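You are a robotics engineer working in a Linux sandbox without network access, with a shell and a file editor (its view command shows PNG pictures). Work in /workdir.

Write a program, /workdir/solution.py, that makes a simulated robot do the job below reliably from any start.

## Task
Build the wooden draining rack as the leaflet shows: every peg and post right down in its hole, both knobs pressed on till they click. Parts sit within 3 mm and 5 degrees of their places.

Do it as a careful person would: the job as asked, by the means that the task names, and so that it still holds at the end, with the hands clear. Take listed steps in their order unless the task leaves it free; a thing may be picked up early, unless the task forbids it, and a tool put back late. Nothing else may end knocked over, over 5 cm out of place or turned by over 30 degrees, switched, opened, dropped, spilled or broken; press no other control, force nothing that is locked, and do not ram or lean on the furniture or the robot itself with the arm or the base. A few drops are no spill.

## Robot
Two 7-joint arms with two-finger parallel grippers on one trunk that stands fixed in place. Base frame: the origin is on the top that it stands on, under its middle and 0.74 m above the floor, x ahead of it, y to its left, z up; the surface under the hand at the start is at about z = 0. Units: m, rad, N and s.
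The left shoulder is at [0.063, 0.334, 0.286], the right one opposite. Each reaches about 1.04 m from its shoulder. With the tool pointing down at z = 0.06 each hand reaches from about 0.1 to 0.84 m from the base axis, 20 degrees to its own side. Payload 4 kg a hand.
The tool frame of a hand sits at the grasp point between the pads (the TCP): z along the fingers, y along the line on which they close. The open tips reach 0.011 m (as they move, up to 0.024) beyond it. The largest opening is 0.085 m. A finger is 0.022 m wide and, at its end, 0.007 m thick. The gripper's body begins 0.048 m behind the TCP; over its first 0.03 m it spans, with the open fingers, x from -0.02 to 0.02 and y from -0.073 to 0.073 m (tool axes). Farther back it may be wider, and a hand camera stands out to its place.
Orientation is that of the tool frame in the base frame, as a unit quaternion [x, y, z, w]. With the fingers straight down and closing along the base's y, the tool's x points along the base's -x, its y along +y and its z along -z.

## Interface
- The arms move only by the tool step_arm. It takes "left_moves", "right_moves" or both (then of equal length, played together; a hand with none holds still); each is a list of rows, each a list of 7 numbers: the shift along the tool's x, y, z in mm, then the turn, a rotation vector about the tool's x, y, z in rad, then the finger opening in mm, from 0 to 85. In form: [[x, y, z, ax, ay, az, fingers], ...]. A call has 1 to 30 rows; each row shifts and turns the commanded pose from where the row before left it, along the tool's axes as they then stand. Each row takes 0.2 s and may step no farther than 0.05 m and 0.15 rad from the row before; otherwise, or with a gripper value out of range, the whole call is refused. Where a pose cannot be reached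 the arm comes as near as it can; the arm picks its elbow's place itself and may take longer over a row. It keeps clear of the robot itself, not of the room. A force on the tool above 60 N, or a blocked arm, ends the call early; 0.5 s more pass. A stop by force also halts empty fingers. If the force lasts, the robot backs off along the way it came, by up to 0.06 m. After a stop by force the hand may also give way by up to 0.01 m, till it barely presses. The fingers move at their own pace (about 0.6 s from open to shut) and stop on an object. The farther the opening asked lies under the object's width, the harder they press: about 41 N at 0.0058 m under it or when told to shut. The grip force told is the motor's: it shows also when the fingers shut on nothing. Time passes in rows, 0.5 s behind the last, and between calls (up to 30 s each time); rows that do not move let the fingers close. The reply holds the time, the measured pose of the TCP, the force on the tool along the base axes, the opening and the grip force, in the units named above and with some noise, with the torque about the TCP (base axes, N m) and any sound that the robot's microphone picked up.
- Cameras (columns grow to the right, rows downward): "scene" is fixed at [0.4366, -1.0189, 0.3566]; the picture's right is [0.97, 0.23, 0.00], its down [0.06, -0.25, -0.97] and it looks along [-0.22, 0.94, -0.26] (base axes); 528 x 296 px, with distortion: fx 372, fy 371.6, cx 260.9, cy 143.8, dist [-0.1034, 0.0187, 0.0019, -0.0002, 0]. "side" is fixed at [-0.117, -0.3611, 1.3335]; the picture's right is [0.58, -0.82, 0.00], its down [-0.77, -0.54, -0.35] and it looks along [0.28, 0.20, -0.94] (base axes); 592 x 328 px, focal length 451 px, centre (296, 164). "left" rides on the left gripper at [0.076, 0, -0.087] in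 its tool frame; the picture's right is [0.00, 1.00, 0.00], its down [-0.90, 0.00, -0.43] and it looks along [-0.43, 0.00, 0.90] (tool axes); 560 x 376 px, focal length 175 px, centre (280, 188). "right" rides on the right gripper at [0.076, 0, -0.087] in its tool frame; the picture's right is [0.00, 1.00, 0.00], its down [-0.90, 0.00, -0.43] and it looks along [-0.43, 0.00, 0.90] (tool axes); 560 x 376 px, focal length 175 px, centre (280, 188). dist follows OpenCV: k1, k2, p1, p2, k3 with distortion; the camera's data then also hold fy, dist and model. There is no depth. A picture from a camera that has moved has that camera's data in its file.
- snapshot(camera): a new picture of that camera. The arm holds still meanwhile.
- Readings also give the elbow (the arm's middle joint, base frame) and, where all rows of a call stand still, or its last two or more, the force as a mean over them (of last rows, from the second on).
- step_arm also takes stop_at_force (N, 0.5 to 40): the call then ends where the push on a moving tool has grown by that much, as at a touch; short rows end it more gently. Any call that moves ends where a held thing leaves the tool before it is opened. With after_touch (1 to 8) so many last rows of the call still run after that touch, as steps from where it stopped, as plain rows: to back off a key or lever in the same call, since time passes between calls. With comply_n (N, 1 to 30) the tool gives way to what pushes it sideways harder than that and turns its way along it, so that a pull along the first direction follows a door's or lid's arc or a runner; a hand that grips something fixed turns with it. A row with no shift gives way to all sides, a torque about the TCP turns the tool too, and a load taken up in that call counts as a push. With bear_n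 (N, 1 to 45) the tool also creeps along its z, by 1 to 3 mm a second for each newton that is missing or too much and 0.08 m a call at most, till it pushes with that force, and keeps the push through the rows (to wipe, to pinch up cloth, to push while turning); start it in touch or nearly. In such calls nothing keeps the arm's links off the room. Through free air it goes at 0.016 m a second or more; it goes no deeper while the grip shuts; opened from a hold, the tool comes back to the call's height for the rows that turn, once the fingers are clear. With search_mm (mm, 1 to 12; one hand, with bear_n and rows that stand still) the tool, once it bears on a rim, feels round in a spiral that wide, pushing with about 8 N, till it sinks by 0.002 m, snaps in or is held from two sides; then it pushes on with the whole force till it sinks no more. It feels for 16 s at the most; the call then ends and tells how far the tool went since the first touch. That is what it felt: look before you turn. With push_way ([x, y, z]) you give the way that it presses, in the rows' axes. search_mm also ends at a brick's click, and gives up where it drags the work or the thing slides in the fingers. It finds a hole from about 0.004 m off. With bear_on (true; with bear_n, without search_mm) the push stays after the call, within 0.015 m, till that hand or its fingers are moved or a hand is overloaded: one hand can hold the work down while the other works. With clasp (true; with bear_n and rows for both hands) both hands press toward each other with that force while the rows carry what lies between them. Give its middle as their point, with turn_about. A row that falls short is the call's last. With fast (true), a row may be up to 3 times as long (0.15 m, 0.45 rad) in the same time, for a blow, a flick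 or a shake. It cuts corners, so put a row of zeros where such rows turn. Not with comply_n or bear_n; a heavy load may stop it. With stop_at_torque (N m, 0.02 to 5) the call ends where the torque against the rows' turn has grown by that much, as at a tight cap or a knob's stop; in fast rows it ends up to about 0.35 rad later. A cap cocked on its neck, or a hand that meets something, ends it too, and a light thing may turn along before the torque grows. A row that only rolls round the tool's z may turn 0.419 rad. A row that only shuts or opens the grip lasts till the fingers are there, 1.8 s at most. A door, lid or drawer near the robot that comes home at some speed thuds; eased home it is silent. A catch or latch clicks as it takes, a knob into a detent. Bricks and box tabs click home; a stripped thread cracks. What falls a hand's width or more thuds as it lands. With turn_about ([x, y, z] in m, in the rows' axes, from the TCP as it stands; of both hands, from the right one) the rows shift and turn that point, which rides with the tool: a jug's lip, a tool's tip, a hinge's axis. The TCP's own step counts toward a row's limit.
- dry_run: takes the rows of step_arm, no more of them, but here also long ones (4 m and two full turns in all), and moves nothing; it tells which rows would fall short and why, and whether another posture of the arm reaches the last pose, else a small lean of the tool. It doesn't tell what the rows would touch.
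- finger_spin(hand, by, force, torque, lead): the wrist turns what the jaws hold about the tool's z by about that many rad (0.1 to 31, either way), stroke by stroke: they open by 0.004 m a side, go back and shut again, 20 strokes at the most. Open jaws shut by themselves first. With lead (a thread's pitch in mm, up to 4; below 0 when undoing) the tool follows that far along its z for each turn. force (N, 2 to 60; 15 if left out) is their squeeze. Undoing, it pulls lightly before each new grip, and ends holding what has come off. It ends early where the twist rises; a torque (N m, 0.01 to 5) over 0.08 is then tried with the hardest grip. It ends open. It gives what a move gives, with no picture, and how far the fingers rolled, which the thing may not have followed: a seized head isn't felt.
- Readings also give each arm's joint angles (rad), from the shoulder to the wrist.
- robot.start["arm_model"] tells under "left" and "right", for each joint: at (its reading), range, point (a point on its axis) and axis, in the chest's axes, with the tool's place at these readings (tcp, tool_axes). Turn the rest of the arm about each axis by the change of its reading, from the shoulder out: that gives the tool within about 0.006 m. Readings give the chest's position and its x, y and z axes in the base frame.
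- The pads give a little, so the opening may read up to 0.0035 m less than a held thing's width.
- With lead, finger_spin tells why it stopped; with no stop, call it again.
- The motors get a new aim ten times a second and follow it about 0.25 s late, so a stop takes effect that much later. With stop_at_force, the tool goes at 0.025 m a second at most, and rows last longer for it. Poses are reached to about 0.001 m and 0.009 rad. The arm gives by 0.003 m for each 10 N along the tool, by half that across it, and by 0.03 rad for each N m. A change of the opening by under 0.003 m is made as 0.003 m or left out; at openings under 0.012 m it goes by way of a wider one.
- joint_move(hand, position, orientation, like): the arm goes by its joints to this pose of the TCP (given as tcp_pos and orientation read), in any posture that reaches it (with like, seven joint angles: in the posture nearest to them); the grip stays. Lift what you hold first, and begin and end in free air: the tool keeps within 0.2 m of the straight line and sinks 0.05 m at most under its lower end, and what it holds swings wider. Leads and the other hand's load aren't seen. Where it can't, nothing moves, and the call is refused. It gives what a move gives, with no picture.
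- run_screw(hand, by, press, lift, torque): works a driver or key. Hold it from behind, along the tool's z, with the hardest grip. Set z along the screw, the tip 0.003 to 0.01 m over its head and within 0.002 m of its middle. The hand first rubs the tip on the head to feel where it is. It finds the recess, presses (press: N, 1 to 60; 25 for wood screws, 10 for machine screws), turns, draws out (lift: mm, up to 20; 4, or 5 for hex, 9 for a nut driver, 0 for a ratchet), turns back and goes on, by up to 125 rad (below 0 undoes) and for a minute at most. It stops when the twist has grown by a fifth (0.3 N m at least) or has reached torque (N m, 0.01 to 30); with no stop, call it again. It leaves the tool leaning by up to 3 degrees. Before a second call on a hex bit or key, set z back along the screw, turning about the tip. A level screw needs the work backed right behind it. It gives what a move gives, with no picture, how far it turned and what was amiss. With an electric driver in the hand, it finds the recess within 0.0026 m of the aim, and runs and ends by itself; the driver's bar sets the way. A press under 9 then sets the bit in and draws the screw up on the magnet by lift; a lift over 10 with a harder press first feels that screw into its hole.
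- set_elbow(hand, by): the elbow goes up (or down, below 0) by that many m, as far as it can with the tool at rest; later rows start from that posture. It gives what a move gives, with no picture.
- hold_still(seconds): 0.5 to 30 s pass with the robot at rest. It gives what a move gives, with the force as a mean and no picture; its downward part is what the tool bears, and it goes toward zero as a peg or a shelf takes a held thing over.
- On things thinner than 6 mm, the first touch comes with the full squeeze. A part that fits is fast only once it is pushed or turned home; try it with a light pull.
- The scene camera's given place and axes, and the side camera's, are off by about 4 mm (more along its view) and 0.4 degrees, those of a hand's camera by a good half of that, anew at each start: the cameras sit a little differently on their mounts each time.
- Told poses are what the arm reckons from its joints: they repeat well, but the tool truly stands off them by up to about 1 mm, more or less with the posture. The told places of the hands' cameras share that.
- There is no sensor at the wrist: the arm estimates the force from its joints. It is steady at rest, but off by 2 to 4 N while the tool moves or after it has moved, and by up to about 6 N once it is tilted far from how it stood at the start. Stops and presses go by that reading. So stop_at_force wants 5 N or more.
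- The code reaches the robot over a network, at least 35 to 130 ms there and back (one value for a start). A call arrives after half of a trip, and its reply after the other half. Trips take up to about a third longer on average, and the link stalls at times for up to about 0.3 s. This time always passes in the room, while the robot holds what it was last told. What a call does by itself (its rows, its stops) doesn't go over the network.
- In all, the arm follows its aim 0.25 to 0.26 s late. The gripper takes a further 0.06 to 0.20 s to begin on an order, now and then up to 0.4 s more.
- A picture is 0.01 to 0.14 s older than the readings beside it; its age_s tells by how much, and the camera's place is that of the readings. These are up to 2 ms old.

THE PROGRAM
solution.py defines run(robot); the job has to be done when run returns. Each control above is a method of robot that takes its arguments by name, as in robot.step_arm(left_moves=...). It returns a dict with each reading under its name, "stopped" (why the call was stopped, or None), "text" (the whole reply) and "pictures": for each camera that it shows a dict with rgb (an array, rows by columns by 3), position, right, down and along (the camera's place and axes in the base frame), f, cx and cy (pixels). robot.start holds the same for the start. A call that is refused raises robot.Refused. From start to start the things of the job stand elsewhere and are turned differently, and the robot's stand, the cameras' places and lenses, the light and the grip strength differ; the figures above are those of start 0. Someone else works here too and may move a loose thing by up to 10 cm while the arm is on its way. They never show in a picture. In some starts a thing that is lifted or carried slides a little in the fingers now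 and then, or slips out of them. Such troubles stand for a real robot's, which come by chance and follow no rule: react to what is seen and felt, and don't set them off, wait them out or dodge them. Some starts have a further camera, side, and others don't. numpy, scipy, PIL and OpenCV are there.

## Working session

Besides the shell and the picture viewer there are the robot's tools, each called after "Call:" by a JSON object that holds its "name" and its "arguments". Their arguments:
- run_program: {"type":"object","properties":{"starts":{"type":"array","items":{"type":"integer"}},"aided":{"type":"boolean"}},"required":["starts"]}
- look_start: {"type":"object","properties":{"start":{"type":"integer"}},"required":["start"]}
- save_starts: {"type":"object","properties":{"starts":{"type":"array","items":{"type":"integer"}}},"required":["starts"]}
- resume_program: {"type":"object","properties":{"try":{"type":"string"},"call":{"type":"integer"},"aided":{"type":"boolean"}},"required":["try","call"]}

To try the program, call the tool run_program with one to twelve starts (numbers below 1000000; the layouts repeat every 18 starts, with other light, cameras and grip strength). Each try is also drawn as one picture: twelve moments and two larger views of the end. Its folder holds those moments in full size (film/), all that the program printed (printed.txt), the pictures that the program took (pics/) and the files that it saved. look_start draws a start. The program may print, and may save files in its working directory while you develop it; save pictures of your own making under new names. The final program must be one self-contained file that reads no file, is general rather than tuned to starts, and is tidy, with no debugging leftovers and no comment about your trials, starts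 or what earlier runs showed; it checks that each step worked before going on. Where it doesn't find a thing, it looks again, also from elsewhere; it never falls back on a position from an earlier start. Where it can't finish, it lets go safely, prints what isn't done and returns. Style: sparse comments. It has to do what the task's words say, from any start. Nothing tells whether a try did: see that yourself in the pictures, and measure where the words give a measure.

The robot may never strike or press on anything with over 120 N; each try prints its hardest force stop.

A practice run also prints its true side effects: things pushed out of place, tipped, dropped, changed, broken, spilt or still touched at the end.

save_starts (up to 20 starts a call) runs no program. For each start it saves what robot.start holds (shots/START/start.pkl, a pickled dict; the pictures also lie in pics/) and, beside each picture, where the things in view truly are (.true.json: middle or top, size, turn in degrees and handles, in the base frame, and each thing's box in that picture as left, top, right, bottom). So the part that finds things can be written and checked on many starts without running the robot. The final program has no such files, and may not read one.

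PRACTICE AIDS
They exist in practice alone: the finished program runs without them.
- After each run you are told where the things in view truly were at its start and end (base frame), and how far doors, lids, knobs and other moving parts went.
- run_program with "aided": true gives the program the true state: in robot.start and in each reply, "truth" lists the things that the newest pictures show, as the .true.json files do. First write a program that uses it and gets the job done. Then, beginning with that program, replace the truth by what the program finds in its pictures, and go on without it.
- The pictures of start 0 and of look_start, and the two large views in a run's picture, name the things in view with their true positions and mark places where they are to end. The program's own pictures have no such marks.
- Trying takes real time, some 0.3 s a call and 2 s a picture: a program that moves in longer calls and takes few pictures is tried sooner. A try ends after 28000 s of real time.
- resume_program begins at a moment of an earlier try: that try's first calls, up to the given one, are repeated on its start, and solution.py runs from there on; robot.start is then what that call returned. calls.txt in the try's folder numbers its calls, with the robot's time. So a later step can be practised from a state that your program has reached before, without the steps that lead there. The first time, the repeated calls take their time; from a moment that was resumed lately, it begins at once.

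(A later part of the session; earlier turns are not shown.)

```bash
cd /workdir && ls && wc -l src/*.py && cat mk.sh && cat dbg.py && cat src/g_job.py
```

```text
__pycache__
cam.py
core0.py
dbg.py
dev.py
drops.py
e1.py
e10.py
e2.py
e3.py
e4.py
e5.py
e6.py
e7.py
e8.py
e9.py
ed.py
exp1.py
exp2.py
exp3.py
exp4.py
lay.py
lg.sh
lib0.py
mk.sh
mos.py
pics
rep.py
runs
shots
sm.sh
solution.py
src
src_old_ctx2
src_old_ctx3
src_old_ctx4
start0
stats.py
t1.py
t10.py
t11.py
t12.py
t13.py
t14.py
t15.py
t16.py
t16b.py
t17.py
t18.py
t19.py
t2.py
t20.py
t21.py
t22.py
t23.py
t24.py
t25.py
t26.py
t27.py
t28.py
t3.py
t4.py
t5.py
t6.py
t7.py
t8.py
t9.py
truth.py
v1.py
viz
x1.py
x2.py
x3.py
x_core.py
  234 src/a_geom.py
  327 src/b_vision.py
  270 src/c_arm.py
  171 src/d_afallen.py
  257 src/d_bench.py
  192 src/e_move.py
  178 src/f_tidy.py
  377 src/g_job.py
 2006 total
cat src/*.py dbg.py $1 > solution.py && python3 -m py_compile solution.py

np.set_printoptions(suppress=True,linewidth=250,precision=3)
import os,time
LOG=open('log.txt','w') if not globals().get('OFFLINE') else None
def _f(x):
    if isinstance(x,(float,np.floating)): return '%.3f'%x
    if isinstance(x,(tuple,list)): return '('+' '.join(_f(y) for y in x)+')'
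    if isinstance(x,np.ndarray) and x.ndim==1: return '['+' '.join(('%.1f' if abs(x).max()>4 else '%.3f')%y for y in x)+']'
    return str(x)
NCALL=[0]
def note(*a):
    s=' '.join(_f(x) for x in a)
    if LOG: LOG.write(s+'\n'); LOG.flush()
    elif globals().get('VERBOSE'): print(s)
def note_move(arm,r,rows,how):
    ex=[l[:150] for l in r['text'].split('\n') if not l.startswith(('hardest','left_','right_','chest','clock','truth','left joints','right joints','stopped'))]
    note('     ',arm.name[0],'t%.0f'%r['clock'],len(rows),arm.tcp*1000,'%.3f %.3f'%tuple(arm.pose[3:]),'F%.0f,%.0f,%.0f'%tuple(arm.force),'e%.0f/%.0f'%(arm.elbow_height*1000,((arm.shoulder+arm.elbow(arm.pose))[2]-arm.elbow_height)*1000),'g%.1f'%(arm.gap*1000),
         ('foot '+_f(arm.load.origin*1000)) if arm.load else '',{k[:6]:v for k,v in how.items() if k!='push_way'} or '',('STOP '+r['stopped'].split(':',1)[-1][:50]) if r['stopped'] else '',ex or '')
_look=Arm.look
def _look2(self):
    v=_look(self); NCALL[0]+=1; v.n=NCALL[0]
    note('    look#%d'%NCALL[0],self.name[0])
    if LOG and 'JOB' in globals():
        import pickle
        B=JOB[0].bench
        with open('state.pkl','ab') as f: pickle.dump(dict(n=NCALL[0],arm=self.name,gap=self.gap,mount=self.mount,load=B.parts.index(self.load) if self.load else None,parts=[(p.origin,p.axes) for p in B.parts]),f)
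    return v
Arm.look=_look2
_init=Job.__init__
def _init2(self,robot):
    _init(self,robot); globals()['JOB']=[self]
Job.__init__=_init2


# ---------------------------------------------------------------- the job

TILTS = {PEG: (0.15, 0.3, 0.0, 0.45, -0.15, 0.6), POST: (0.0, 0.15, 0.3, -0.15, 0.45),
         KNOB: (0.0, 0.15, -0.15, 0.3, -0.3, 0.45, -0.45, 0.6, -0.6, 0.7, -0.7),
         POT: (0.0, 0.15, -0.15, 0.3, -0.3, 0.45, 0.6), BAR: (-0.3, -0.45)}
POKES = [(0, 0)] * 2 + [r * heading(a + 580 * r) for r in (0.0018, 0.0036) for a in (0, 2.1, 4.2)]


def foot_in_hand(kind, tilt, along):
    """Where a part's foot lies in the tool frame when it is held upright, this far along from its middle."""
    low = (finger_reach(kind.width) - kind.pinch) * np.cos(tilt) + 0.011 * abs(np.sin(tilt))
    return kind.pinch * UP - np.array([along, 0, max(kind.grip, low + 0.003)]) @ frame(0.0, tilt)


def over_rim(foot):
    return lift(foot, max(foot[2], BASE[2]) + HOVER)


@dataclasses.dataclass
class Grasp:
    cost: float
    arm: Arm
    opening: float
    pick: np.ndarray
    put: np.ndarray


class Job(Tidier):
    def __init__(self, robot):
        super().__init__(robot)
        knob_level = RAIL_LEVEL + RAIL[2]
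        self.steps = ([(POST, self.plug, lift(hole, HOLE_FLOOR)) for hole in POST_HOLES]
                      + [(BAR, self.fit_rail, lift(np.mean(POST_HOLES, 0), RAIL_LEVEL))]
                      + [(KNOB, self.fit_knob, lift(hole, knob_level)) for hole in POST_HOLES]
                      + [(PEG, self.plug, lift(hole, HOLE_FLOOR)) for hole in PEG_HOLES]
                      + [(POT, self.plug, lift(POT_HOLE, HOLE_FLOOR))])
        self.doubted, self.bound = [], None

    # ---- picking up

    def grasps(self, part, seat):
        """Ways to bring the part's foot to the seat."""
        kind, relief, options = part.kind, self.bench.relief(part), []
        for arm, (rank, tilt), along in itertools.product(self.arms, enumerate(TILTS[kind]),
                                                          (0.012, 0.045) if kind is BAR else (0.0,)):
            offset = foot_in_hand(kind, tilt, along)
            puts = self.stances(arm, relief, kind.loose, offset, tilt, seat, self.headings(part, self.bench.base),
                                mark=over_rim(seat))
            for opening in (kind.opening, kind.width + 0.008):
                picks = self.stances(arm, relief, opening, offset, tilt, part.origin, self.headings(part, part),
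                                     mark=over_rim(part.origin))
                extra = 0.35 * rank + 0.7 * (arm is not self.active) + 60 * along + 300 * (kind.opening - opening)
                options += [Grasp(a + b + extra, arm, opening, pick, put) for a, pick in picks for b, put in puts if a < 30]
        return options

    def headings(self, part, stand):
        return stand.pose[2] + np.array([0, np.pi]) if part.kind is BAR else None

    def hover(self, part, pose):
        return raised(pose, part.top + 0.047 - pose[2])

    def approach(self, part, seat):
        """A grasp with which an arm can take the part to the seat, and the path to above the part."""
        options, relief = self.grasps(part, seat), self.bench.relief(part)
        for _ in range(min(len(options), 30)):
            options.sort(key=lambda o: o.cost)
            grasp = options.pop(0)
            arm, pick, put = grasp.arm, grasp.pick, grasp.put
            note('plan', part.kind.name, grasp.cost, arm.name, grasp.opening, pick, put)
            path = self.way(arm, self.hover(part, pick), grasp.opening, [pick])
            if path is not None:
                cargo = (part.at(part.kind.cloud) - pick[:3]) @ frame(*pick[3:])
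                for onward in relief.routes(arm, pick, raised(put, 0.04), part.kind.width, cargo)[:3]:
                    if arm.can(dense([*path, pick, *onward, put])):
                        return grasp, path
            for other in options:
                unlike = norm(other.pick - pick if path is None else other.put - put)
                other.cost += 3 * (other.arm is arm and unlike < 0.35)
        return None, None

    def pick(self, part, seat):
        """Picks up an upright part so that it can go to the seat, and tells whether a hand could."""
        grasp, path = self.approach(part, seat)
        if grasp is None:
            return False
        arm, pick, before = grasp.arm, grasp.pick, part.pose
        stand = self.bench.holder if part in self.bench.holder.riders else None if part in self.bench.rods else part
        self.fly(arm, path, grasp.opening, stand)
        if stand:
            self.sight(arm, stand)
        swing = wrap(part.pose[2] - before[2])
        pick = np.r_[part.origin[:2] + turn(pick[:2] - before[:2], swing), pick[2], pick[3] + swing, pick[4]]
        arm.follow([np.r_[pick[:2], arm.tcp[2], pick[3:]]])
        if arm.shift(pick[:3] - arm.tcp, stop_at_force=8):
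            raise Trouble('the hand met something on its way to the %s' % part.kind.name, stand or part, part)
        self.grip(arm, part, grasp.opening)
        arm.shift(0.025 * UP, 0.01)
        return True

    # ---- putting in

    def deliver(self, arm, spot, height):
        """Carries the held part upright to a height over a spot given in the base's frame."""
        part, base = arm.load, self.bench.base
        offset, up = arm.hold[0], arm.hold[1][:, 2]
        for _, put in self.stances(arm, self.bench.relief(part), part.kind.loose, offset, np.arctan2(-up[0], -up[2]),
                                   base.at(spot), self.headings(part, base), 5, mark=over_rim(base.at(spot))):
            path = self.way(arm, raised(put, height - spot[2]), then=[put])
            if path is not None:
                return self.fly(arm, path, watch=base)
        raise Trouble('the %s cannot be brought to its place' % part.kind.name, part)

    def nudge(self, arm, target):
        """Brings the foot of the held part to the target, and tells whether it met something on the way."""
        for _ in range(5):
            miss = target - arm.load.origin
            if norm(miss[:2]) < 0.0005 and abs(miss[2]) < 0.002:
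                break
            if arm.shift(miss * (1, 1, abs(miss[2]) > 0.002), stop_at_force=8):
                return True
        return False

    def gauge(self, arm, view, *reaches):
        """Corrects where the held part's foot is; a long part is taken to have swung about the pinch."""
        part = arm.load
        near = norm((view.pos - part.origin)[:2])
        view = view.close_up() if part.kind is KNOB else view.without(
            [p for p in self.bench.base.riders if p.kind is BAR or norm((view.pos - p.origin)[:2]) < near])
        for reach in reaches:
            move, agree = trace(view, part, reach, high=0.025)
            note('   gauge', move * 1000, agree)
            if agree > 0.5:
                if part.kind is not KNOB:
                    swing = np.cross(UP, -move) @ arm.axes[:, 1] / (arm.tcp - part.origin)[2]
                    part.axes = Rotation.from_rotvec(swing * arm.axes[:, 1]).as_matrix() @ part.axes
                part.origin = part.origin + move
                arm.carry(part)
                return

    def lower(self, arm, depth, force, pace=0.004):
        """Lowers the held part's foot to the depth, and tells whether it met something before."""
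        return arm.shift((depth - arm.load.origin[2]) * UP, pace, stop_at_force=force)

    def touched(self, arm, level):
        """The held part's foot has met a face at this level, which shows how low it hangs."""
        arm.load.origin = lift(arm.load.origin, level - 0.0005)
        arm.carry(arm.load)

    def release(self, arm, spot):
        """Lets go of the part at its spot on the base, and tells how far above that it seemed to be."""
        part, base = arm.load, self.bench.base
        excess = part.origin[2] - spot[2]
        note('RESULT', part.kind.name, (part.origin - base.at(spot)) * 1000)
        arm.carry(None)
        part.origin, part.axes = base.at(spot), base.axes
        base.riders.append(part)
        arm.grip(part.kind.loose)
        arm.shift((self.hover(part, arm.pose) - arm.pose)[:3])
        return excess

    def tamp(self, part, force):
        """Presses on a fitted part's top with shut fingers, and tells how much too high that stands."""
        relief, tip = self.bench.relief(part), finger_reach(0.0) * UP
        top = np.array([0, -0.026 * (part.kind is POT), part.kind.height])
        options = [(cost + 20 * abs(tilt) + (arm is not self.active), arm, pose)
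                   for arm, tilt in itertools.product(self.arms, (0.0, 0.15, -0.15, 0.3))
                   for cost, pose in self.stances(arm, relief, 0.0, tip, tilt, part.at(top))]
        for _, arm, pose in sorted(options, key=lambda o: o[0]):
            path = self.way(arm, raised(pose, 0.03), then=[pose])
            if path is not None:
                break
        else:
            raise Trouble('no hand can press on the %s' % part.kind.name)
        self.fly(arm, path, 0.0, self.bench.base)
        self.sight(arm, self.bench.base)
        arm.shift(part.at(top) + 0.01 * UP - arm.tcp - arm.axes @ tip, stop_at_force=8)
        if arm.shift((part.top - 0.01 - (arm.tcp + arm.axes @ tip)[2]) * UP, 0.003, stop_at_force=8):
            arm.press(force, 6)
        excess = (arm.tcp + arm.axes @ tip)[2] - part.top
        note('RESULT tamp', part.kind.name, excess * 1000, 'snap' in arm.heard)
        arm.shift(0.03 * UP)
        return excess

    def enter(self, arm, spot, offset):
        """One try at getting the held part's foot into its hole."""
        part, base, rim = arm.load, self.bench.base, BASE[2]
        self.gauge(arm, self.sight(arm, base), 0.006)
        if self.nudge(arm, base.at(lift(spot, rim + HOVER))):
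            self.touched(arm, rim)
            self.nudge(arm, lift(part.origin, rim + HOVER))
        self.gauge(arm, arm.look(), 0.006, 0.015)
        if part.lean > 0.04:
            return False
        self.nudge(arm, base.at(lift(spot[:2] + offset, rim + 0.004)))
        if self.lower(arm, rim - 0.006, 7, 0.002) and part.origin[2] > rim - 0.0015:
            self.touched(arm, rim)
        else:
            self.lower(arm, spot[2] - 0.006, 14)
        note('   lowered', offset, (part.origin - base.at(spot)) * 1000)
        return part.origin[2] < rim - 0.007

    def plug(self, arm, spot):
        part = arm.load
        self.deliver(arm, spot, BASE[2] + SIGHT)
        for offset in POKES:
            if self.enter(arm, spot, offset):
                break
            arm.shift((BASE[2] + SIGHT - part.origin[2]) * UP, 0.015)
            if part.lean > 0.04:
                self.deliver(arm, spot, BASE[2] + SIGHT)
        else:
            raise Trouble('the %s does not go into its hole' % part.kind.name, part)
        arm.press(20)
        excess = self.release(arm, spot)
        self.sight(arm, self.bench.base)
        if abs(excess) > 0.003 and abs(self.tamp(part, 12 if part.kind is POT else 25)) > 0.003:
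            self.bench.base.riders.remove(part)
            raise Trouble('the %s is not right down in its hole' % part.kind.name, part)

    def fit_rail(self, arm, spot):
        rail, base = arm.load, self.bench.base
        top = HOLE_FLOOR + POST.height
        self.deliver(arm, spot, top + 0.02)
        for attempt in range(3):
            self.nudge(arm, base.at(lift(spot, top + HOVER) + (0, 0.035, 0)))
            view = self.sight(arm, self.bench.base)
            pose, agree = Shape(RAIL, RAIL_BORES, 0.6, rail.origin[2]).fit(view, rail.pose, 0.005, 0.024)
            note('   rail', (pose - rail.pose) * 1000, agree)
            if agree > 0.4:
                rail.put(pose)
                arm.carry(rail)
            for _ in range(3):
                swing = wrap(2 * (base.pose[2] - rail.pose[2])) / 2
                if abs(swing) > 0.0015:
                    arm.follow([arm.pose + [0, 0, 0, swing, 0]])
            self.nudge(arm, base.at(lift(spot, top + 0.004)))
            self.lower(arm, spot[2] - 0.012, 12)
            note('   lowered', attempt, (rail.origin - base.at(spot)) * 1000)
            if rail.origin[2] > spot[2] + 0.008:
                arm.press(12, search_mm=4)
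            if abs(rail.origin[2] - spot[2]) < 0.008:
                break
            arm.shift((top + HOVER - rail.origin[2]) * UP, 0.01)
        else:
            raise Trouble('the rail does not go onto the posts', rail)
        arm.press(15)
        self.release(arm, spot)
        self.sight(arm, self.bench.base)

    def fit_knob(self, arm, spot):
        knob, top = arm.load, HOLE_FLOOR + POST.height
        self.deliver(arm, spot, top + 0.018)
        for each in self.arms:
            each.heard = ''
        for attempt in range(3):
            self.gauge(arm, self.sight(arm, self.bench.base), 0.005, 0.012)
            self.nudge(arm, self.bench.base.at(lift(spot, top + 0.003)))
            self.lower(arm, spot[2] - 0.008, 10)
            note('   lowered', attempt, (knob.origin - self.bench.base.at(spot)) * 1000)
            if knob.origin[2] > top - 0.004:
                arm.press(12, search_mm=3)
            if knob.origin[2] < top - 0.004:
                break
            arm.shift((top + 0.018 - knob.origin[2]) * UP)
        else:
            raise Trouble('the knob does not go onto its post', knob)
        arm.press(30, 6)
        self.release(arm, spot)
        self.sight(arm, self.bench.base)
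        for force in (38, 45):
            if not any('snap' in a.heard for a in self.arms):
                self.tamp(knob, force)
        if not any('snap' in a.heard for a in self.arms):
            self.bench.base.riders.remove(knob)
            raise Trouble('the knob does not click', knob)

    # ---- the order of work

    def to_do(self):
        base = self.bench.base
        return [s for s in self.steps if not any(norm(p.origin - base.at(s[2])) < 0.005 for p in base.riders)]

    def clear_up_doubt(self, part):
        """Looks for the part afresh; one that is in a hand is set down first."""
        bench = self.bench
        for arm in self.arms:
            if arm.load is part:
                self.set_down(arm)
        stand = next((s for s in (bench.base, bench.holder) if part in s.riders), None)
        before = part.origin, part.axes
        seats = [bench.base.at(spot) for kind, _, spot in self.to_do()[:1] if kind is part.kind]
        self.seek(part, self.doubted, seats + [part.origin] * bool(stand))
        if stand and norm(part.origin - before[0]) < 0.004 and part.lean < 0.05:
            part.origin, part.axes = before
        elif stand:
            stand.riders.remove(part)
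        bench.confirmed.append(part)

    def survey(self):
        """Checks from above where the loose parts are."""
        views = sum(self.overlook(OUTLOOKS[0]).values(), [])
        self.doubted += self.bench.find_all(views, self.held() + self.bench.astray()) + self.bench.astray()
        self.doubted = [p for p in self.doubted if p not in self.held()]

    def advance(self, kind, method, spot):
        """Fits the next part, or does one thing toward that."""
        bench = self.bench
        spare = [p for p in bench.others(*bench.base.riders) if p.kind is kind]
        part = (self.held() + bench.astray() + sorted(spare, key=lambda p: p in bench.holder.riders))[0]
        if part in self.held() and (part.kind is not kind or part is not self.bound):
            self.doubted.append(part)
        elif part in self.held() or part.kind is kind and part.lean < 0.05 and self.pick(part, bench.base.at(spot)):
            self.bound = part
            method(next(arm for arm in self.arms if arm.load), spot)
            bench.confirmed = []
        else:
            self.bound = None
            self.doubted.append(self.tidy(part))

    def inspect(self):
        bench = self.bench
        views = self.peer(bench.base.origin, 0.08, 0.27)
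        bench.stayed(views, bench.base)
        self.doubted += [p for p in bench.base.riders if p not in bench.confirmed and not bench.shows(views, p)]
        return not self.doubted

    def build(self):
        self.prepare()
        setbacks, shaken = 0, False
        for _ in range(80):
            waiting = len(self.to_do())
            try:
                if shaken:
                    self.survey()
                    self.inspect()
                    shaken = False
                while self.doubted:
                    self.clear_up_doubt(self.doubted[0])
                    self.doubted = [p for p in self.doubted if p is not self.doubted[0]]
                if self.to_do():
                    self.advance(*self.to_do()[0])
                elif self.inspect():
                    return
            except Trouble as trouble:
                print('Looking again:', trouble)
                note('TROUBLE', trouble)
                setbacks += 1
                if setbacks > 9:
                    break
                self.doubted += trouble.parts
                shaken = not trouble.parts or setbacks % 2 == 0
            if len(self.to_do()) < waiting:
                setbacks = 0
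        raise Lost('too much went wrong')

    def withdraw(self):
        for arm in self.arms:
            if arm.load:
                with contextlib.suppress(Trouble):
                    self.set_down(arm)
            if arm.load:
                self.let_go(arm)
        if self.active:
            self.park(self.active)


def run(robot):
    job = Job(robot)
    try:
        job.build()
    except (Lost, Trouble, robot.Refused) as reason:
        left = [kind.name for kind, _, _ in job.to_do()]
        print('Not done (%s). Still to fit: %s.' % (reason, ', '.join(left) or 'nothing, but the last check is missing'))
    with contextlib.suppress(Trouble, robot.Refused):
        job.withdraw()
```

```bash
cd /workdir && cat src/a_geom.py src/c_arm.py
```

```text
"""Builds the wooden draining rack: posts, rail, knobs, two rows of pegs, pot."""
import contextlib
import copy
import dataclasses
import functools
import itertools

import cv2
import numpy as np
from scipy import ndimage
from scipy.optimize import least_squares, minimize
from scipy.spatial import ConvexHull
from scipy.spatial.transform import Rotation

# Parts, in metres. A pose on the table is (x, y, yaw).
BASE = (0.300, 0.144, 0.030)
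HOLDER = (0.220, 0.084, 0.024)
RAIL = (0.292, 0.024, 0.014)
POST_HOLES = [(-0.128, 0.052), (0.128, 0.052)]
PEG_HOLES = [(u, v) for v in (0.012, -0.046) for u in (-0.115, -0.075, -0.035, 0.005)]
POT_HOLE = (0.085, -0.020)
BORES = ([(*h, 0.0082) for h in POST_HOLES] + [(*h, 0.0063) for h in PEG_HOLES]
         + [(*POT_HOLE, 0.0284)])
RAIL_BORES = [(-0.128, 0.0, 0.006), (0.128, 0.0, 0.006)]
SOCKETS = [(u, v) for u in (0.09, 0.045, 0.0, -0.045, -0.09) for v in (-0.0225, 0.0225)]
SOCKET_BORES = [(u, v, 0.0087 if u > 0.08 else 0.0067) for u, v in SOCKETS]
SOCKET_FLOOR, HOLE_FLOOR = 0.008, 0.010
SHOULDER = 0.135
RAIL_LEVEL = HOLE_FLOOR + SHOULDER

HOVER, SIGHT = 0.008, 0.045
CAMERA = np.array([0.076, 0.0, -0.087])
UP = np.array([0.0, 0.0, 1.0])
NOTHING = np.zeros((0, 3))


def wrap(a):
    return (a + np.pi) % (2 * np.pi) - np.pi


def heading(a):
    return np.stack([np.cos(a), np.sin(a)], -1)


def turn(v, a):
    v = np.asarray(v, float)
    c, s = np.cos(a), np.sin(a)
    return np.stack([c * v[..., 0] - s * v[..., 1], s * v[..., 0] + c * v[..., 1]], -1)


def place(pose, uv):
    return turn(uv, pose[2]) + np.asarray(pose[:2])


def lift(xy, z):
    xy = np.asarray(xy, float)[..., :2]
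    return np.concatenate([xy, np.broadcast_to(z, xy.shape[:-1])[..., None]], -1)


def norm(v):
    return np.linalg.norm(v, axis=-1)


def frame(psi, tilt=0.0):
    """Tool axes: the camera's side faces psi, and the hand leans to that side by tilt."""
    c, s, ct, st = np.cos(psi), np.sin(psi), np.cos(tilt), np.sin(tilt)
    return np.array([[c * ct, s, -c * st], [s * ct, -c, -s * st], [-st, 0.0, -ct]])


def pointing(psi, tilt):
    return -lift(heading(psi) * np.sin(tilt)[..., None], np.cos(tilt))


def spin(yaw):
    return Rotation.from_rotvec(yaw * UP).as_matrix()


def attitude(yaw, lean, roll):
    return Rotation.from_euler('ZYX', [yaw, lean, roll]).as_matrix()


def step(x, lo, hi):
    return np.clip((x - lo) / (hi - lo), 0, 1)


def box(x, y, z):
    return np.array(list(itertools.product(x, y, z)), float)


def slab(size):
    return box((-size[0] / 2, size[0] / 2), (-size[1] / 2, size[1] / 2), (0, size[2]))


def lathe(*profile, at=(0, 0)):
    """The corners of a round solid, from (radius, height) pairs."""
    ring = heading(np.arange(24) * np.pi / 12)
    return np.vstack([lift(at + radius * ring, z) for radius, z in profile])


def finger_reach(gap):
    return 0.024 - 0.057 * (1 - np.sqrt(1 - ((gap / 2 - 0.0057) / 0.057) ** 2))


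def gripper_solids(gap):
    """Convex pieces of the hand in the tool frame: pads, links, palm, then the rest."""
    h, tip = gap / 2, finger_reach(gap)
    knuckle = -0.070 - 0.26 * gap
    pads, links = [], []
    for s in (-1, 1):
        pads.append(box((-0.011, 0.011), (s * h, s * (h + 0.008)), (tip - 0.042, tip)))
        joint = box((-0.02, 0.02), (s * h, s * (h + 0.016)), (tip - 0.055, tip - 0.042))
        links.append(np.vstack([joint, box((-0.02, 0.02), (s * 0.006, s * 0.02), (-0.08,))]))
        joint = box((-0.015, 0.015), (s * h, s * (h + 0.029)), (tip - 0.055, tip - 0.042))
        links.append(np.vstack([joint, box((-0.015, 0.015), (s * 0.045, s * 0.067), (knuckle,))]))
    palm = np.vstack([box((-0.02, 0.02), (-0.022, 0.022), (-0.048,)),
                      box((-0.02, 0.02), (-0.043, 0.043), (-0.08, -0.1))])
    rest = [lathe((0.039, -0.095), (0.039, -0.16)), lathe((0.046, -0.16), (0.046, -0.34)),
            box((-0.057, -0.02), (-0.018, 0.018), (-0.08, -0.125)),
            box((0.062, 0.099), (-0.014, 0.014), (-0.083, -0.118)),
            box((0.03, 0.083), (-0.047, 0.047), (-0.135, -0.18))]
    return pads + links + [palm] + rest


def skin(solids, spacing=0.004):
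    """Points all over the faces of convex solids."""
    points = []
    for solid in solids:
        for corners in solid[ConvexHull(solid).simplices]:
            n = int(norm(corners - np.roll(corners, 1, 0)).max() / spacing) + 1
            i, j = np.triu_indices(n + 1)
            points.append(np.stack([i, j - i, n - j], 1) / n @ corners)
    return np.vstack(points)


def thinned(points, cell):
    return points[np.unique(np.floor(points / cell) @ (1, 1024, 1024 ** 2), return_index=True)[1]]


def underside(points, cell=0.005):
    """The lowest of the points over each small patch of ground."""
    points = points[np.argsort(points[:, 2])]
    return points[np.unique(np.floor(points[:, :2] / cell) @ (1, 4096), return_index=True)[1]]


@functools.lru_cache(None)
def gripper_skin(gap):
    """Points on the hand and on the space that its pads sweep as they shut."""
    solids = gripper_solids(gap)
    return skin(solids + [np.vstack(solids[:2])])


@functools.lru_cache(None)
def gripper_underside(gap, tilt):
    return underside(gripper_skin(gap) @ frame(0.0, tilt).T)


@functools.lru_cache(None)
def gripper_shell(gap, tilt):
    front = gripper_skin(gap)[gripper_skin(gap)[:, 2] > -0.2]
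    return np.vstack([thinned(front, 0.01) @ frame(0.0, tilt).T, gripper_underside(gap, tilt)])


def gripper_depth(gap, tilt):
    """How far the hand's lowest point lies under the TCP."""
    return -(np.vstack(gripper_solids(gap)) @ frame(0.0, tilt)[2]).min()


class Kind:
    """A sort of part: its convex pieces, where it meets the pads, the leans at which it rests, its openings."""

    def __init__(self, name, solids, grip=0.0, pinch=0.0, rests=(0.0,), mouths=()):
        self.name, self.solids, self.grip, self.pinch, self.rests, self.mouths = name, solids, grip, pinch, rests, mouths
        self.width = 2 * max(s[:, 1].max() for s in solids)
        self.height = max(s[:, 2].max() for s in solids)
        self.opening, self.loose = self.width + 0.018, self.width + 0.014
        self.corners, self.cloud = np.vstack(solids), thinned(skin(solids, 0.006), 0.008)
        size = np.ptp(self.corners, axis=0)
        self.length, self.middle = size.max(), self.height / 2 * UP
        self.probes = np.linspace(-0.5, 0.5, 12)[:, None] * np.eye(3)[size.argmax()] * (self.length - 0.006) + self.middle


BOARD = Kind('base', [slab(BASE)])
BLOCK = Kind('holder', [slab(HOLDER)])
BAR = Kind('rail', [slab(RAIL)], 0.007, 0.0195,
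           mouths=[lathe((r, z), at=(u, v)) for u, v, r in RAIL_BORES for z in (0, RAIL[2])])
PEG = Kind('peg', [lathe((0.005, 0), (0.006, 0.001), (0.006, 0.094), (0.005, 0.095))], 0.084, 0.006, (0, np.pi / 2))
POST = Kind('post', [lathe((0.007, 0), (0.008, 0.001), (0.008, SHOULDER)),
                     lathe((0.005, SHOULDER), (0.005, 0.160), (0.004, 0.161))], 0.118, 0.004, (0, np.pi / 2))
KNOB = Kind('knob', [lathe((0.0095, 0), (0.0113, 0.003), (0.012, 0.012), (0.011, 0.017), (0.009, 0.021),
                           (0.006, 0.0238), (0.002, 0.025))], 0.013, 0.0175, (0, 1.55, 2.76))
POT = Kind('pot', [lathe((0.0275, 0), (0.0275, 0.095))], 0.075, 0.004, (0, np.pi / 2, np.pi), [lathe((0.025, 0.095))])
COLUMN = Kind('column', [lathe((0.05, 0), (0.05, 0.36))])
MAST = Kind('mast', [lathe((0.042, 0), (0.042, 0.12)), box((-0.15, 0.02), (-0.02, 0.02), (0, 0.5))])


class Part:
    """A thing's pose: the middle of its foot and its axes. Riders go where it goes; range is how far off it may be."""

    def __init__(self, kind, origin=(0, 0, 0), yaw=0.0):
        self.kind, self.origin, self.axes = kind, np.array(origin, float), spin(yaw)
        self.riders, self.range = [], np.inf

    def at(self, points):
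        return np.asarray(points) @ self.axes.T + self.origin

    def solids(self):
        return [self.at(s) for s in self.kind.solids]

    @property
    def lean(self):
        return np.arccos(np.clip(self.axes[2, 2], -1, 1))

    @property
    def middle(self):
        return self.at(self.kind.middle)

    @property
    def top(self):
        return max(s[:, 2].max() for s in self.solids())

    @property
    def pose(self):
        return np.r_[self.origin[:2], np.arctan2(self.axes[1, 0], self.axes[0, 0])]

    def put(self, pose):
        """Moves it level to the pose."""
        origin, swing = self.origin, spin(pose[2] - self.pose[2])
        for p in self.riders + [self]:
            p.origin, p.axes = swing @ (p.origin - origin) + lift(pose, origin[2]), swing @ p.axes

    def lay(self, pose):
        """Gives it the place of its middle and its yaw, lean and roll."""
        self.axes = attitude(*pose[3:])
        self.origin = pose[:3] - self.axes @ self.kind.middle


# ---------------------------------------------------------------- moving

class Trouble(Exception):
    """A step went wrong in a way that calls for a fresh look: at the parts named, or else at everything."""

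    def __init__(self, text, *parts):
        super().__init__(text)
        self.parts = parts


class Shortfall(Trouble):
    """An arm could not follow its path, though nothing was in its way."""


class Lost(Exception):
    """The job cannot be finished."""


class Arm:
    """One arm. A pose is (x, y, z, psi, tilt); psi is not wrapped, so it tells how the wrist is wound."""

    UPPER, FORE, HAND = 0.4208, 0.3143, 0.3095

    def __init__(self, robot, name):
        self.robot, self.name = robot, name
        self.side = 1 if name == 'left' else -1
        self.shoulder = lift(robot.start['arm_model'][name]['point'][0], 0.0) + robot.start['chest position']
        self.mount = np.zeros(6)
        self.load = self.hold = None
        self.opening = 0.085
        self.heard = ''
        self.unwind(robot.start)

    def unwind(self, reply):
        self.read(reply)
        near = self.bearing(self.pose) - self.side * reply[self.name + '_joint angles'][6]
        self.pose[3] = near + wrap(self.pose[3] - near)

    def read(self, reply, psi=0.0):
        self.tcp = np.array(reply[self.name + '_tcp_pos'], float)
        self.axes = Rotation.from_quat(reply[self.name + '_orientation']).as_matrix()
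        self.gap = reply[self.name + '_finger_gap']
        self.force = np.array(reply[self.name + '_wrist_force'], float)
        self.elbow_height = reply[self.name + '_elbow'][2]
        self.stopped = reply.get('stopped')
        self.heard += reply['text']
        a = self.axes
        self.pose = np.r_[self.tcp, psi + wrap(np.arctan2(a[0, 1], -a[1, 1]) - psi), np.arctan2(-a[2, 0], -a[2, 2])]
        if self.load:
            self.load.origin, self.load.axes = self.tcp + a @ self.hold[0], a @ self.hold[1]

    def carry(self, part):
        self.load = part
        if part:
            self.hold = self.axes.T @ (part.origin - self.tcp), self.axes.T @ part.axes

    def cargo(self):
        """Points of the held part in the tool frame."""
        return self.load.kind.cloud @ self.hold[1].T + self.hold[0] if self.load else NOTHING

    def look(self):
        picture = self.robot.snapshot(camera=self.name)['pictures'][self.name]
        return View(picture, self.gap, self.mount)

    def wrist(self, pose):
        return pose[..., :3] - self.HAND * pointing(pose[..., 3], pose[..., 4]) - self.shoulder

    def bearing(self, pose):
        w = self.wrist(pose)
        return np.arctan2(w[..., 1], w[..., 0])

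    def elbow(self, pose):
        """Where the elbow is, from the shoulder, when it is up."""
        span = norm(self.wrist(pose))[..., None]
        line = self.wrist(pose) / span
        across = UP - line * line[..., 2:]
        along = (self.UPPER ** 2 - self.FORE ** 2 + span ** 2) / (2 * span)
        return along * line + np.sqrt(np.maximum(self.UPPER ** 2 - along ** 2, 0)) * across / norm(across)[..., None]

    def limbs(self, poses):
        """For each pose, points on the underside of the upper arm and the forearm."""
        elbow, wrist, t = self.elbow(poses)[:, None], self.wrist(poses)[:, None], np.linspace(0, 1, 7)[:, None]
        axis = self.shoulder + np.concatenate([elbow * (0.4 + 0.6 * t), elbow + (wrist - elbow) * t], 1)
        return np.concatenate([axis + offset for offset in box((-0.025, 0.025), (-0.025, 0.025), (-0.05,))], 1)

    def raise_elbow(self):
        if (self.shoulder + self.elbow(self.pose))[2] - self.elbow_height > 0.09:
            self.unwind(self.robot.set_elbow(hand=self.name, by=0.4))
            note('   elbow', self.name, self.elbow_height)

    def posture(self, pose):
        """With the elbow up: the span from shoulder to wrist, and the wrist's bend, skew and roll."""
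        w, tool = self.wrist(pose), pointing(pose[..., 3], pose[..., 4])
        fore = (w - self.elbow(pose)) / self.FORE
        cosine = (fore * tool).sum(-1)
        out = fore - tool * cosine[..., None]
        skew = wrap(np.arctan2(out[..., 1], out[..., 0]) - self.bearing(pose))
        return norm(w), np.arccos(np.clip(cosine, -1, 1)), abs(skew), abs(pose[..., 3] - self.bearing(pose) - skew)

    def strain(self, pose):
        """How near a pose is to the arm's limits: 0 is easy, 100 out of reach."""
        span, bend, skew, roll = self.posture(pose)
        other = norm((self.wrist(pose) + self.shoulder * (0, 2, 0))[..., :2])
        soft = (3 * step(-span, -0.29, -0.25) + 3 * step(span, 0.64, 0.72) + 3 * step(roll, 2.3, 2.9)
                + 2 * step(skew, 0.5, 1.5) + 2 * step(-bend, -0.4, -0.1) + 3 * step(bend, 1.6, 2.0)
                + 8 * step(-other, -0.22, -0.1))
        return soft + 100 * ((span < 0.25) | (span > 0.722) | (roll > 2.9) | (bend > 2.0))

    def rows(self, path, opening):
        rows, p, axes = [], self.tcp, self.axes
        for pose in path:
            new = frame(*pose[3:])
            rows.append(np.r_[axes.T @ (pose[:3] - p) * 1000, Rotation.from_matrix(axes.T @ new).as_rotvec(),
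                              opening * 1000].tolist())
            p, axes = pose[:3], new
        return rows

    def can(self, path):
        """Asks the robot whether it can follow the path."""
        path = np.array([self.pose, *path])
        index, keep = np.arange(len(path)), [0, len(path) - 1]
        while len(keep) < 31:
            line = np.stack([np.interp(index, keep, c) for c in path[keep].T], 1)
            nearest = abs(path[:, None, 3] - path[keep, 3]) + 9 * (abs(index[:, None] - keep) > 12)
            off = norm((path - line) * (1, 1, 1, 0.1, 0.2)) + 0.02 * (nearest.min(1) > 0.5)
            if off.max() < 0.003:
                break
            keep = sorted(keep + [off.argmax()])
        try:
            reply = self.robot.dry_run(**{self.name + '_moves': self.rows(path[keep[1:]], self.opening)})
        except self.robot.Refused as e:
            note('refused', e)
            return False
        note('   dry', self.name, len(keep), reply['text'][:250])
        return 'fall short' not in reply['text']

    def send(self, rows, psi, **how):
        reply = self.robot.step_arm(**{self.name + '_moves': rows}, **how)
        self.read(reply, psi)
        note_move(self, reply, rows, how)
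        if self.load and self.gap < self.load.kind.width - 0.006:
            part, self.load = self.load, None
            self.unwind(self.robot.hold_still(seconds=3))
            raise Trouble('the %s slipped out of the fingers' % part.kind.name, part)
        return reply

    def follow(self, path, opening=None, **how):
        """Goes through the poses, and tells whether it arrived."""
        self.opening = self.opening if opening is None else opening
        path = dense([self.pose, *path])
        for leg in np.array_split(path, -(-len(path) // 30)):
            reply = self.send(self.rows(leg, self.opening), leg[-1, 3], **how)
            if reply['stopped'] or norm(self.tcp - leg[-1, :3]) > 0.008 or abs(self.pose - leg[-1]).max() > 0.04:
                self.unwind(reply)
                return False
        return True

    def swing(self, pose):
        """Goes to a pose high above the table by the joints, into the posture with the elbow up."""
        bearing = self.bearing(pose)
        like = [-bearing, 0.0, 0.0, 1.55, 0.0, 1.6, self.side * (bearing - pose[3])]
        try:
            self.unwind(self.robot.joint_move(hand=self.name, position=pose[:3].tolist(), like=like,
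                                              orientation=Rotation.from_matrix(frame(*pose[3:])).as_quat().tolist()))
        except self.robot.Refused as e:
            note('refused', e)
        note('swing', self.name, self.pose)
        return norm(self.tcp - pose[:3]) < 0.02

    def shift(self, by, pace=0.04, **how):
        """Moves straight without turning, and tells whether something stopped it."""
        n = int(norm(by) / pace) + 1
        row = [*(self.axes.T @ by * 1000 / n), 0.0, 0.0, 0.0, self.opening * 1000]
        return bool(self.send([row] * n, self.pose[3], **how)['stopped'])

    def grip(self, opening):
        self.opening = opening
        self.send([[0.0] * 6 + [opening * 1000]] * 2, self.pose[3])

    def press(self, force, rows=3, **how):
        """Bears straight down."""
        return self.send([[0.0] * 6 + [self.opening * 1000]] * rows, self.pose[3], bear_n=force,
                         push_way=(-self.axes[2]).tolist(), **how)


def dense(path):
    """The poses of a path, after its first, in steps that a row can take."""
    poses = []
    for a, b in zip(path, path[1:]):
        n = max(norm(b[:3] - a[:3]) / 0.04, norm(b[3:] - a[3:]) / 0.135)
        if n > 1e-4 or not poses:
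            poses += list(np.linspace(a, b, int(n) + 2)[1:])
    return np.array(poses)


def raised(pose, by):
    return pose + [0, 0, by, 0, 0]


def spread(points, poses):
    """Points given about the TCP at psi = 0, set at each of the poses."""
    xy = turn(points[:, :2], poses[:, 3:4]) + poses[:, None, :2]
    return np.concatenate([xy, points[:, 2:] + poses[:, None, 2:3]], -1)


class Relief:
    """The heights of all that stands in the way, widened by several margins; the widest assumes the worst.

    A roof is a slab that the hand may pass under.
    """

    MARGINS = {0.002: 30.0, 0.004: 4.0, 0.008: 1.5, 0.014: 0.7, 0.022: 0.3}

    def __init__(self, likely, worst, roof=None):
        self.maps, self.roof = {}, roof
        for margin in self.MARGINS:
            wide = cv2.dilate(likely if margin < 0.02 else worst, FINE.disc(margin))
            self.maps[margin] = np.where(wide > 0, wide + margin, -1.0)

    def hand(self, gap, tilt):
        return (gripper_shell if self.roof else gripper_underside)(round(gap, 3), round(tilt, 2))

    def depths(self, points, *margins):
        """For each margin, how deep the points lie in something."""
        index, beside = FINE.index(points), np.inf
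        if self.roof:
            beside = (abs((points - self.roof.middle) @ self.roof.axes) - np.ptp(self.roof.kind.corners, axis=0) / 2).max(-1)
        return [np.maximum(self.maps[m][index] - points[..., 2], m - beside) for m in margins]

    def overlap(self, points, margin):
        return self.depths(points, margin)[0].max(-1)

    def crowding(self, points):
        inside = [(depth > 0).sum(-1) for depth in self.depths(points, *self.MARGINS)]
        return sum(w * (n > 0) for w, n in zip(self.MARGINS.values(), inside)) + inside[0] + 0.01 * inside[-1]

    def route(self, arm, start, goal, opening, load, via):
        """Up, round the shoulder over everything, and down. The load's points are in the tool frame."""
        ends = np.array([start, goal])
        knots = np.c_[norm(arm.wrist(ends)[:, :2]), arm.bearing(ends), ends[:, 3:]]
        if via:
            middle = knots[0] + np.array([[0.15], [0.85]]) * (knots[1] - knots[0])
            middle[:, 0], middle[:, 3] = via, 0
            knots = np.insert(knots, 1, middle, 0)
        counts = norm(np.diff(knots, axis=0) * (33, 33 * knots[:, 0].max(), 7.5, 7.5)).astype(int) + 2
        line = np.vstack([knots[:1]] + [np.linspace(a, b, n)[1:] for a, b, n in zip(knots, knots[1:], counts)])
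        back = arm.shoulder + arm.HAND * pointing(line[:, 2], line[:, 3])
        poses = np.c_[back[:, :2] + line[:, :1] * heading(line[:, 1]), np.zeros(len(line)), line[:, 2:]]
        needed, lowest = [], []
        for pose in poses:
            points = np.vstack([gripper_underside(round(opening, 2), round(pose[4], 1)),
                                load @ frame(0.0, pose[4]).T])
            needed.append(self.overlap(spread(points, pose[None]), 0.022)[0])
            lowest.append(points[:, 2].min())
        levels = np.arange(0, 0.5, 0.01)
        span, bend, _, _ = arm.posture(poses[:, None] + levels[:, None] * np.eye(5)[2])
        ceiling = (levels * ((span < 0.7) & (bend < 1.85))).max(1)
        floor = ((levels + 0.01) * (span < 0.255)).max(1)
        cruise = 0.07 - np.array(lowest) if len(load) else np.maximum(0.2 - np.array(lowest), ends[:, 2].max())
        z = np.max([ndimage.maximum_filter1d(needed, 3), np.minimum(cruise, ceiling), floor], 0)
        z[[0, -1]] = np.maximum(z[[0, -1]], ends[:, 2])
        poses[:, 2] = np.minimum(np.maximum.accumulate(z), np.maximum.accumulate(z[::-1])[::-1])
        return dense([start, *poses, goal])

    def routes(self, arm, start, goal, opening, load):
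        """Several ways there, the easiest first."""
        paths = [self.route(arm, start, goal, opening, load, via) for via in (None, 0.42, 0.54, 0.32)]
        return sorted(paths, key=lambda p: arm.strain(p).max() + 0.05 * arm.strain(p).sum() + 0.1 * len(p) + 100 * (p[:, 2].max() > 0.47))
```

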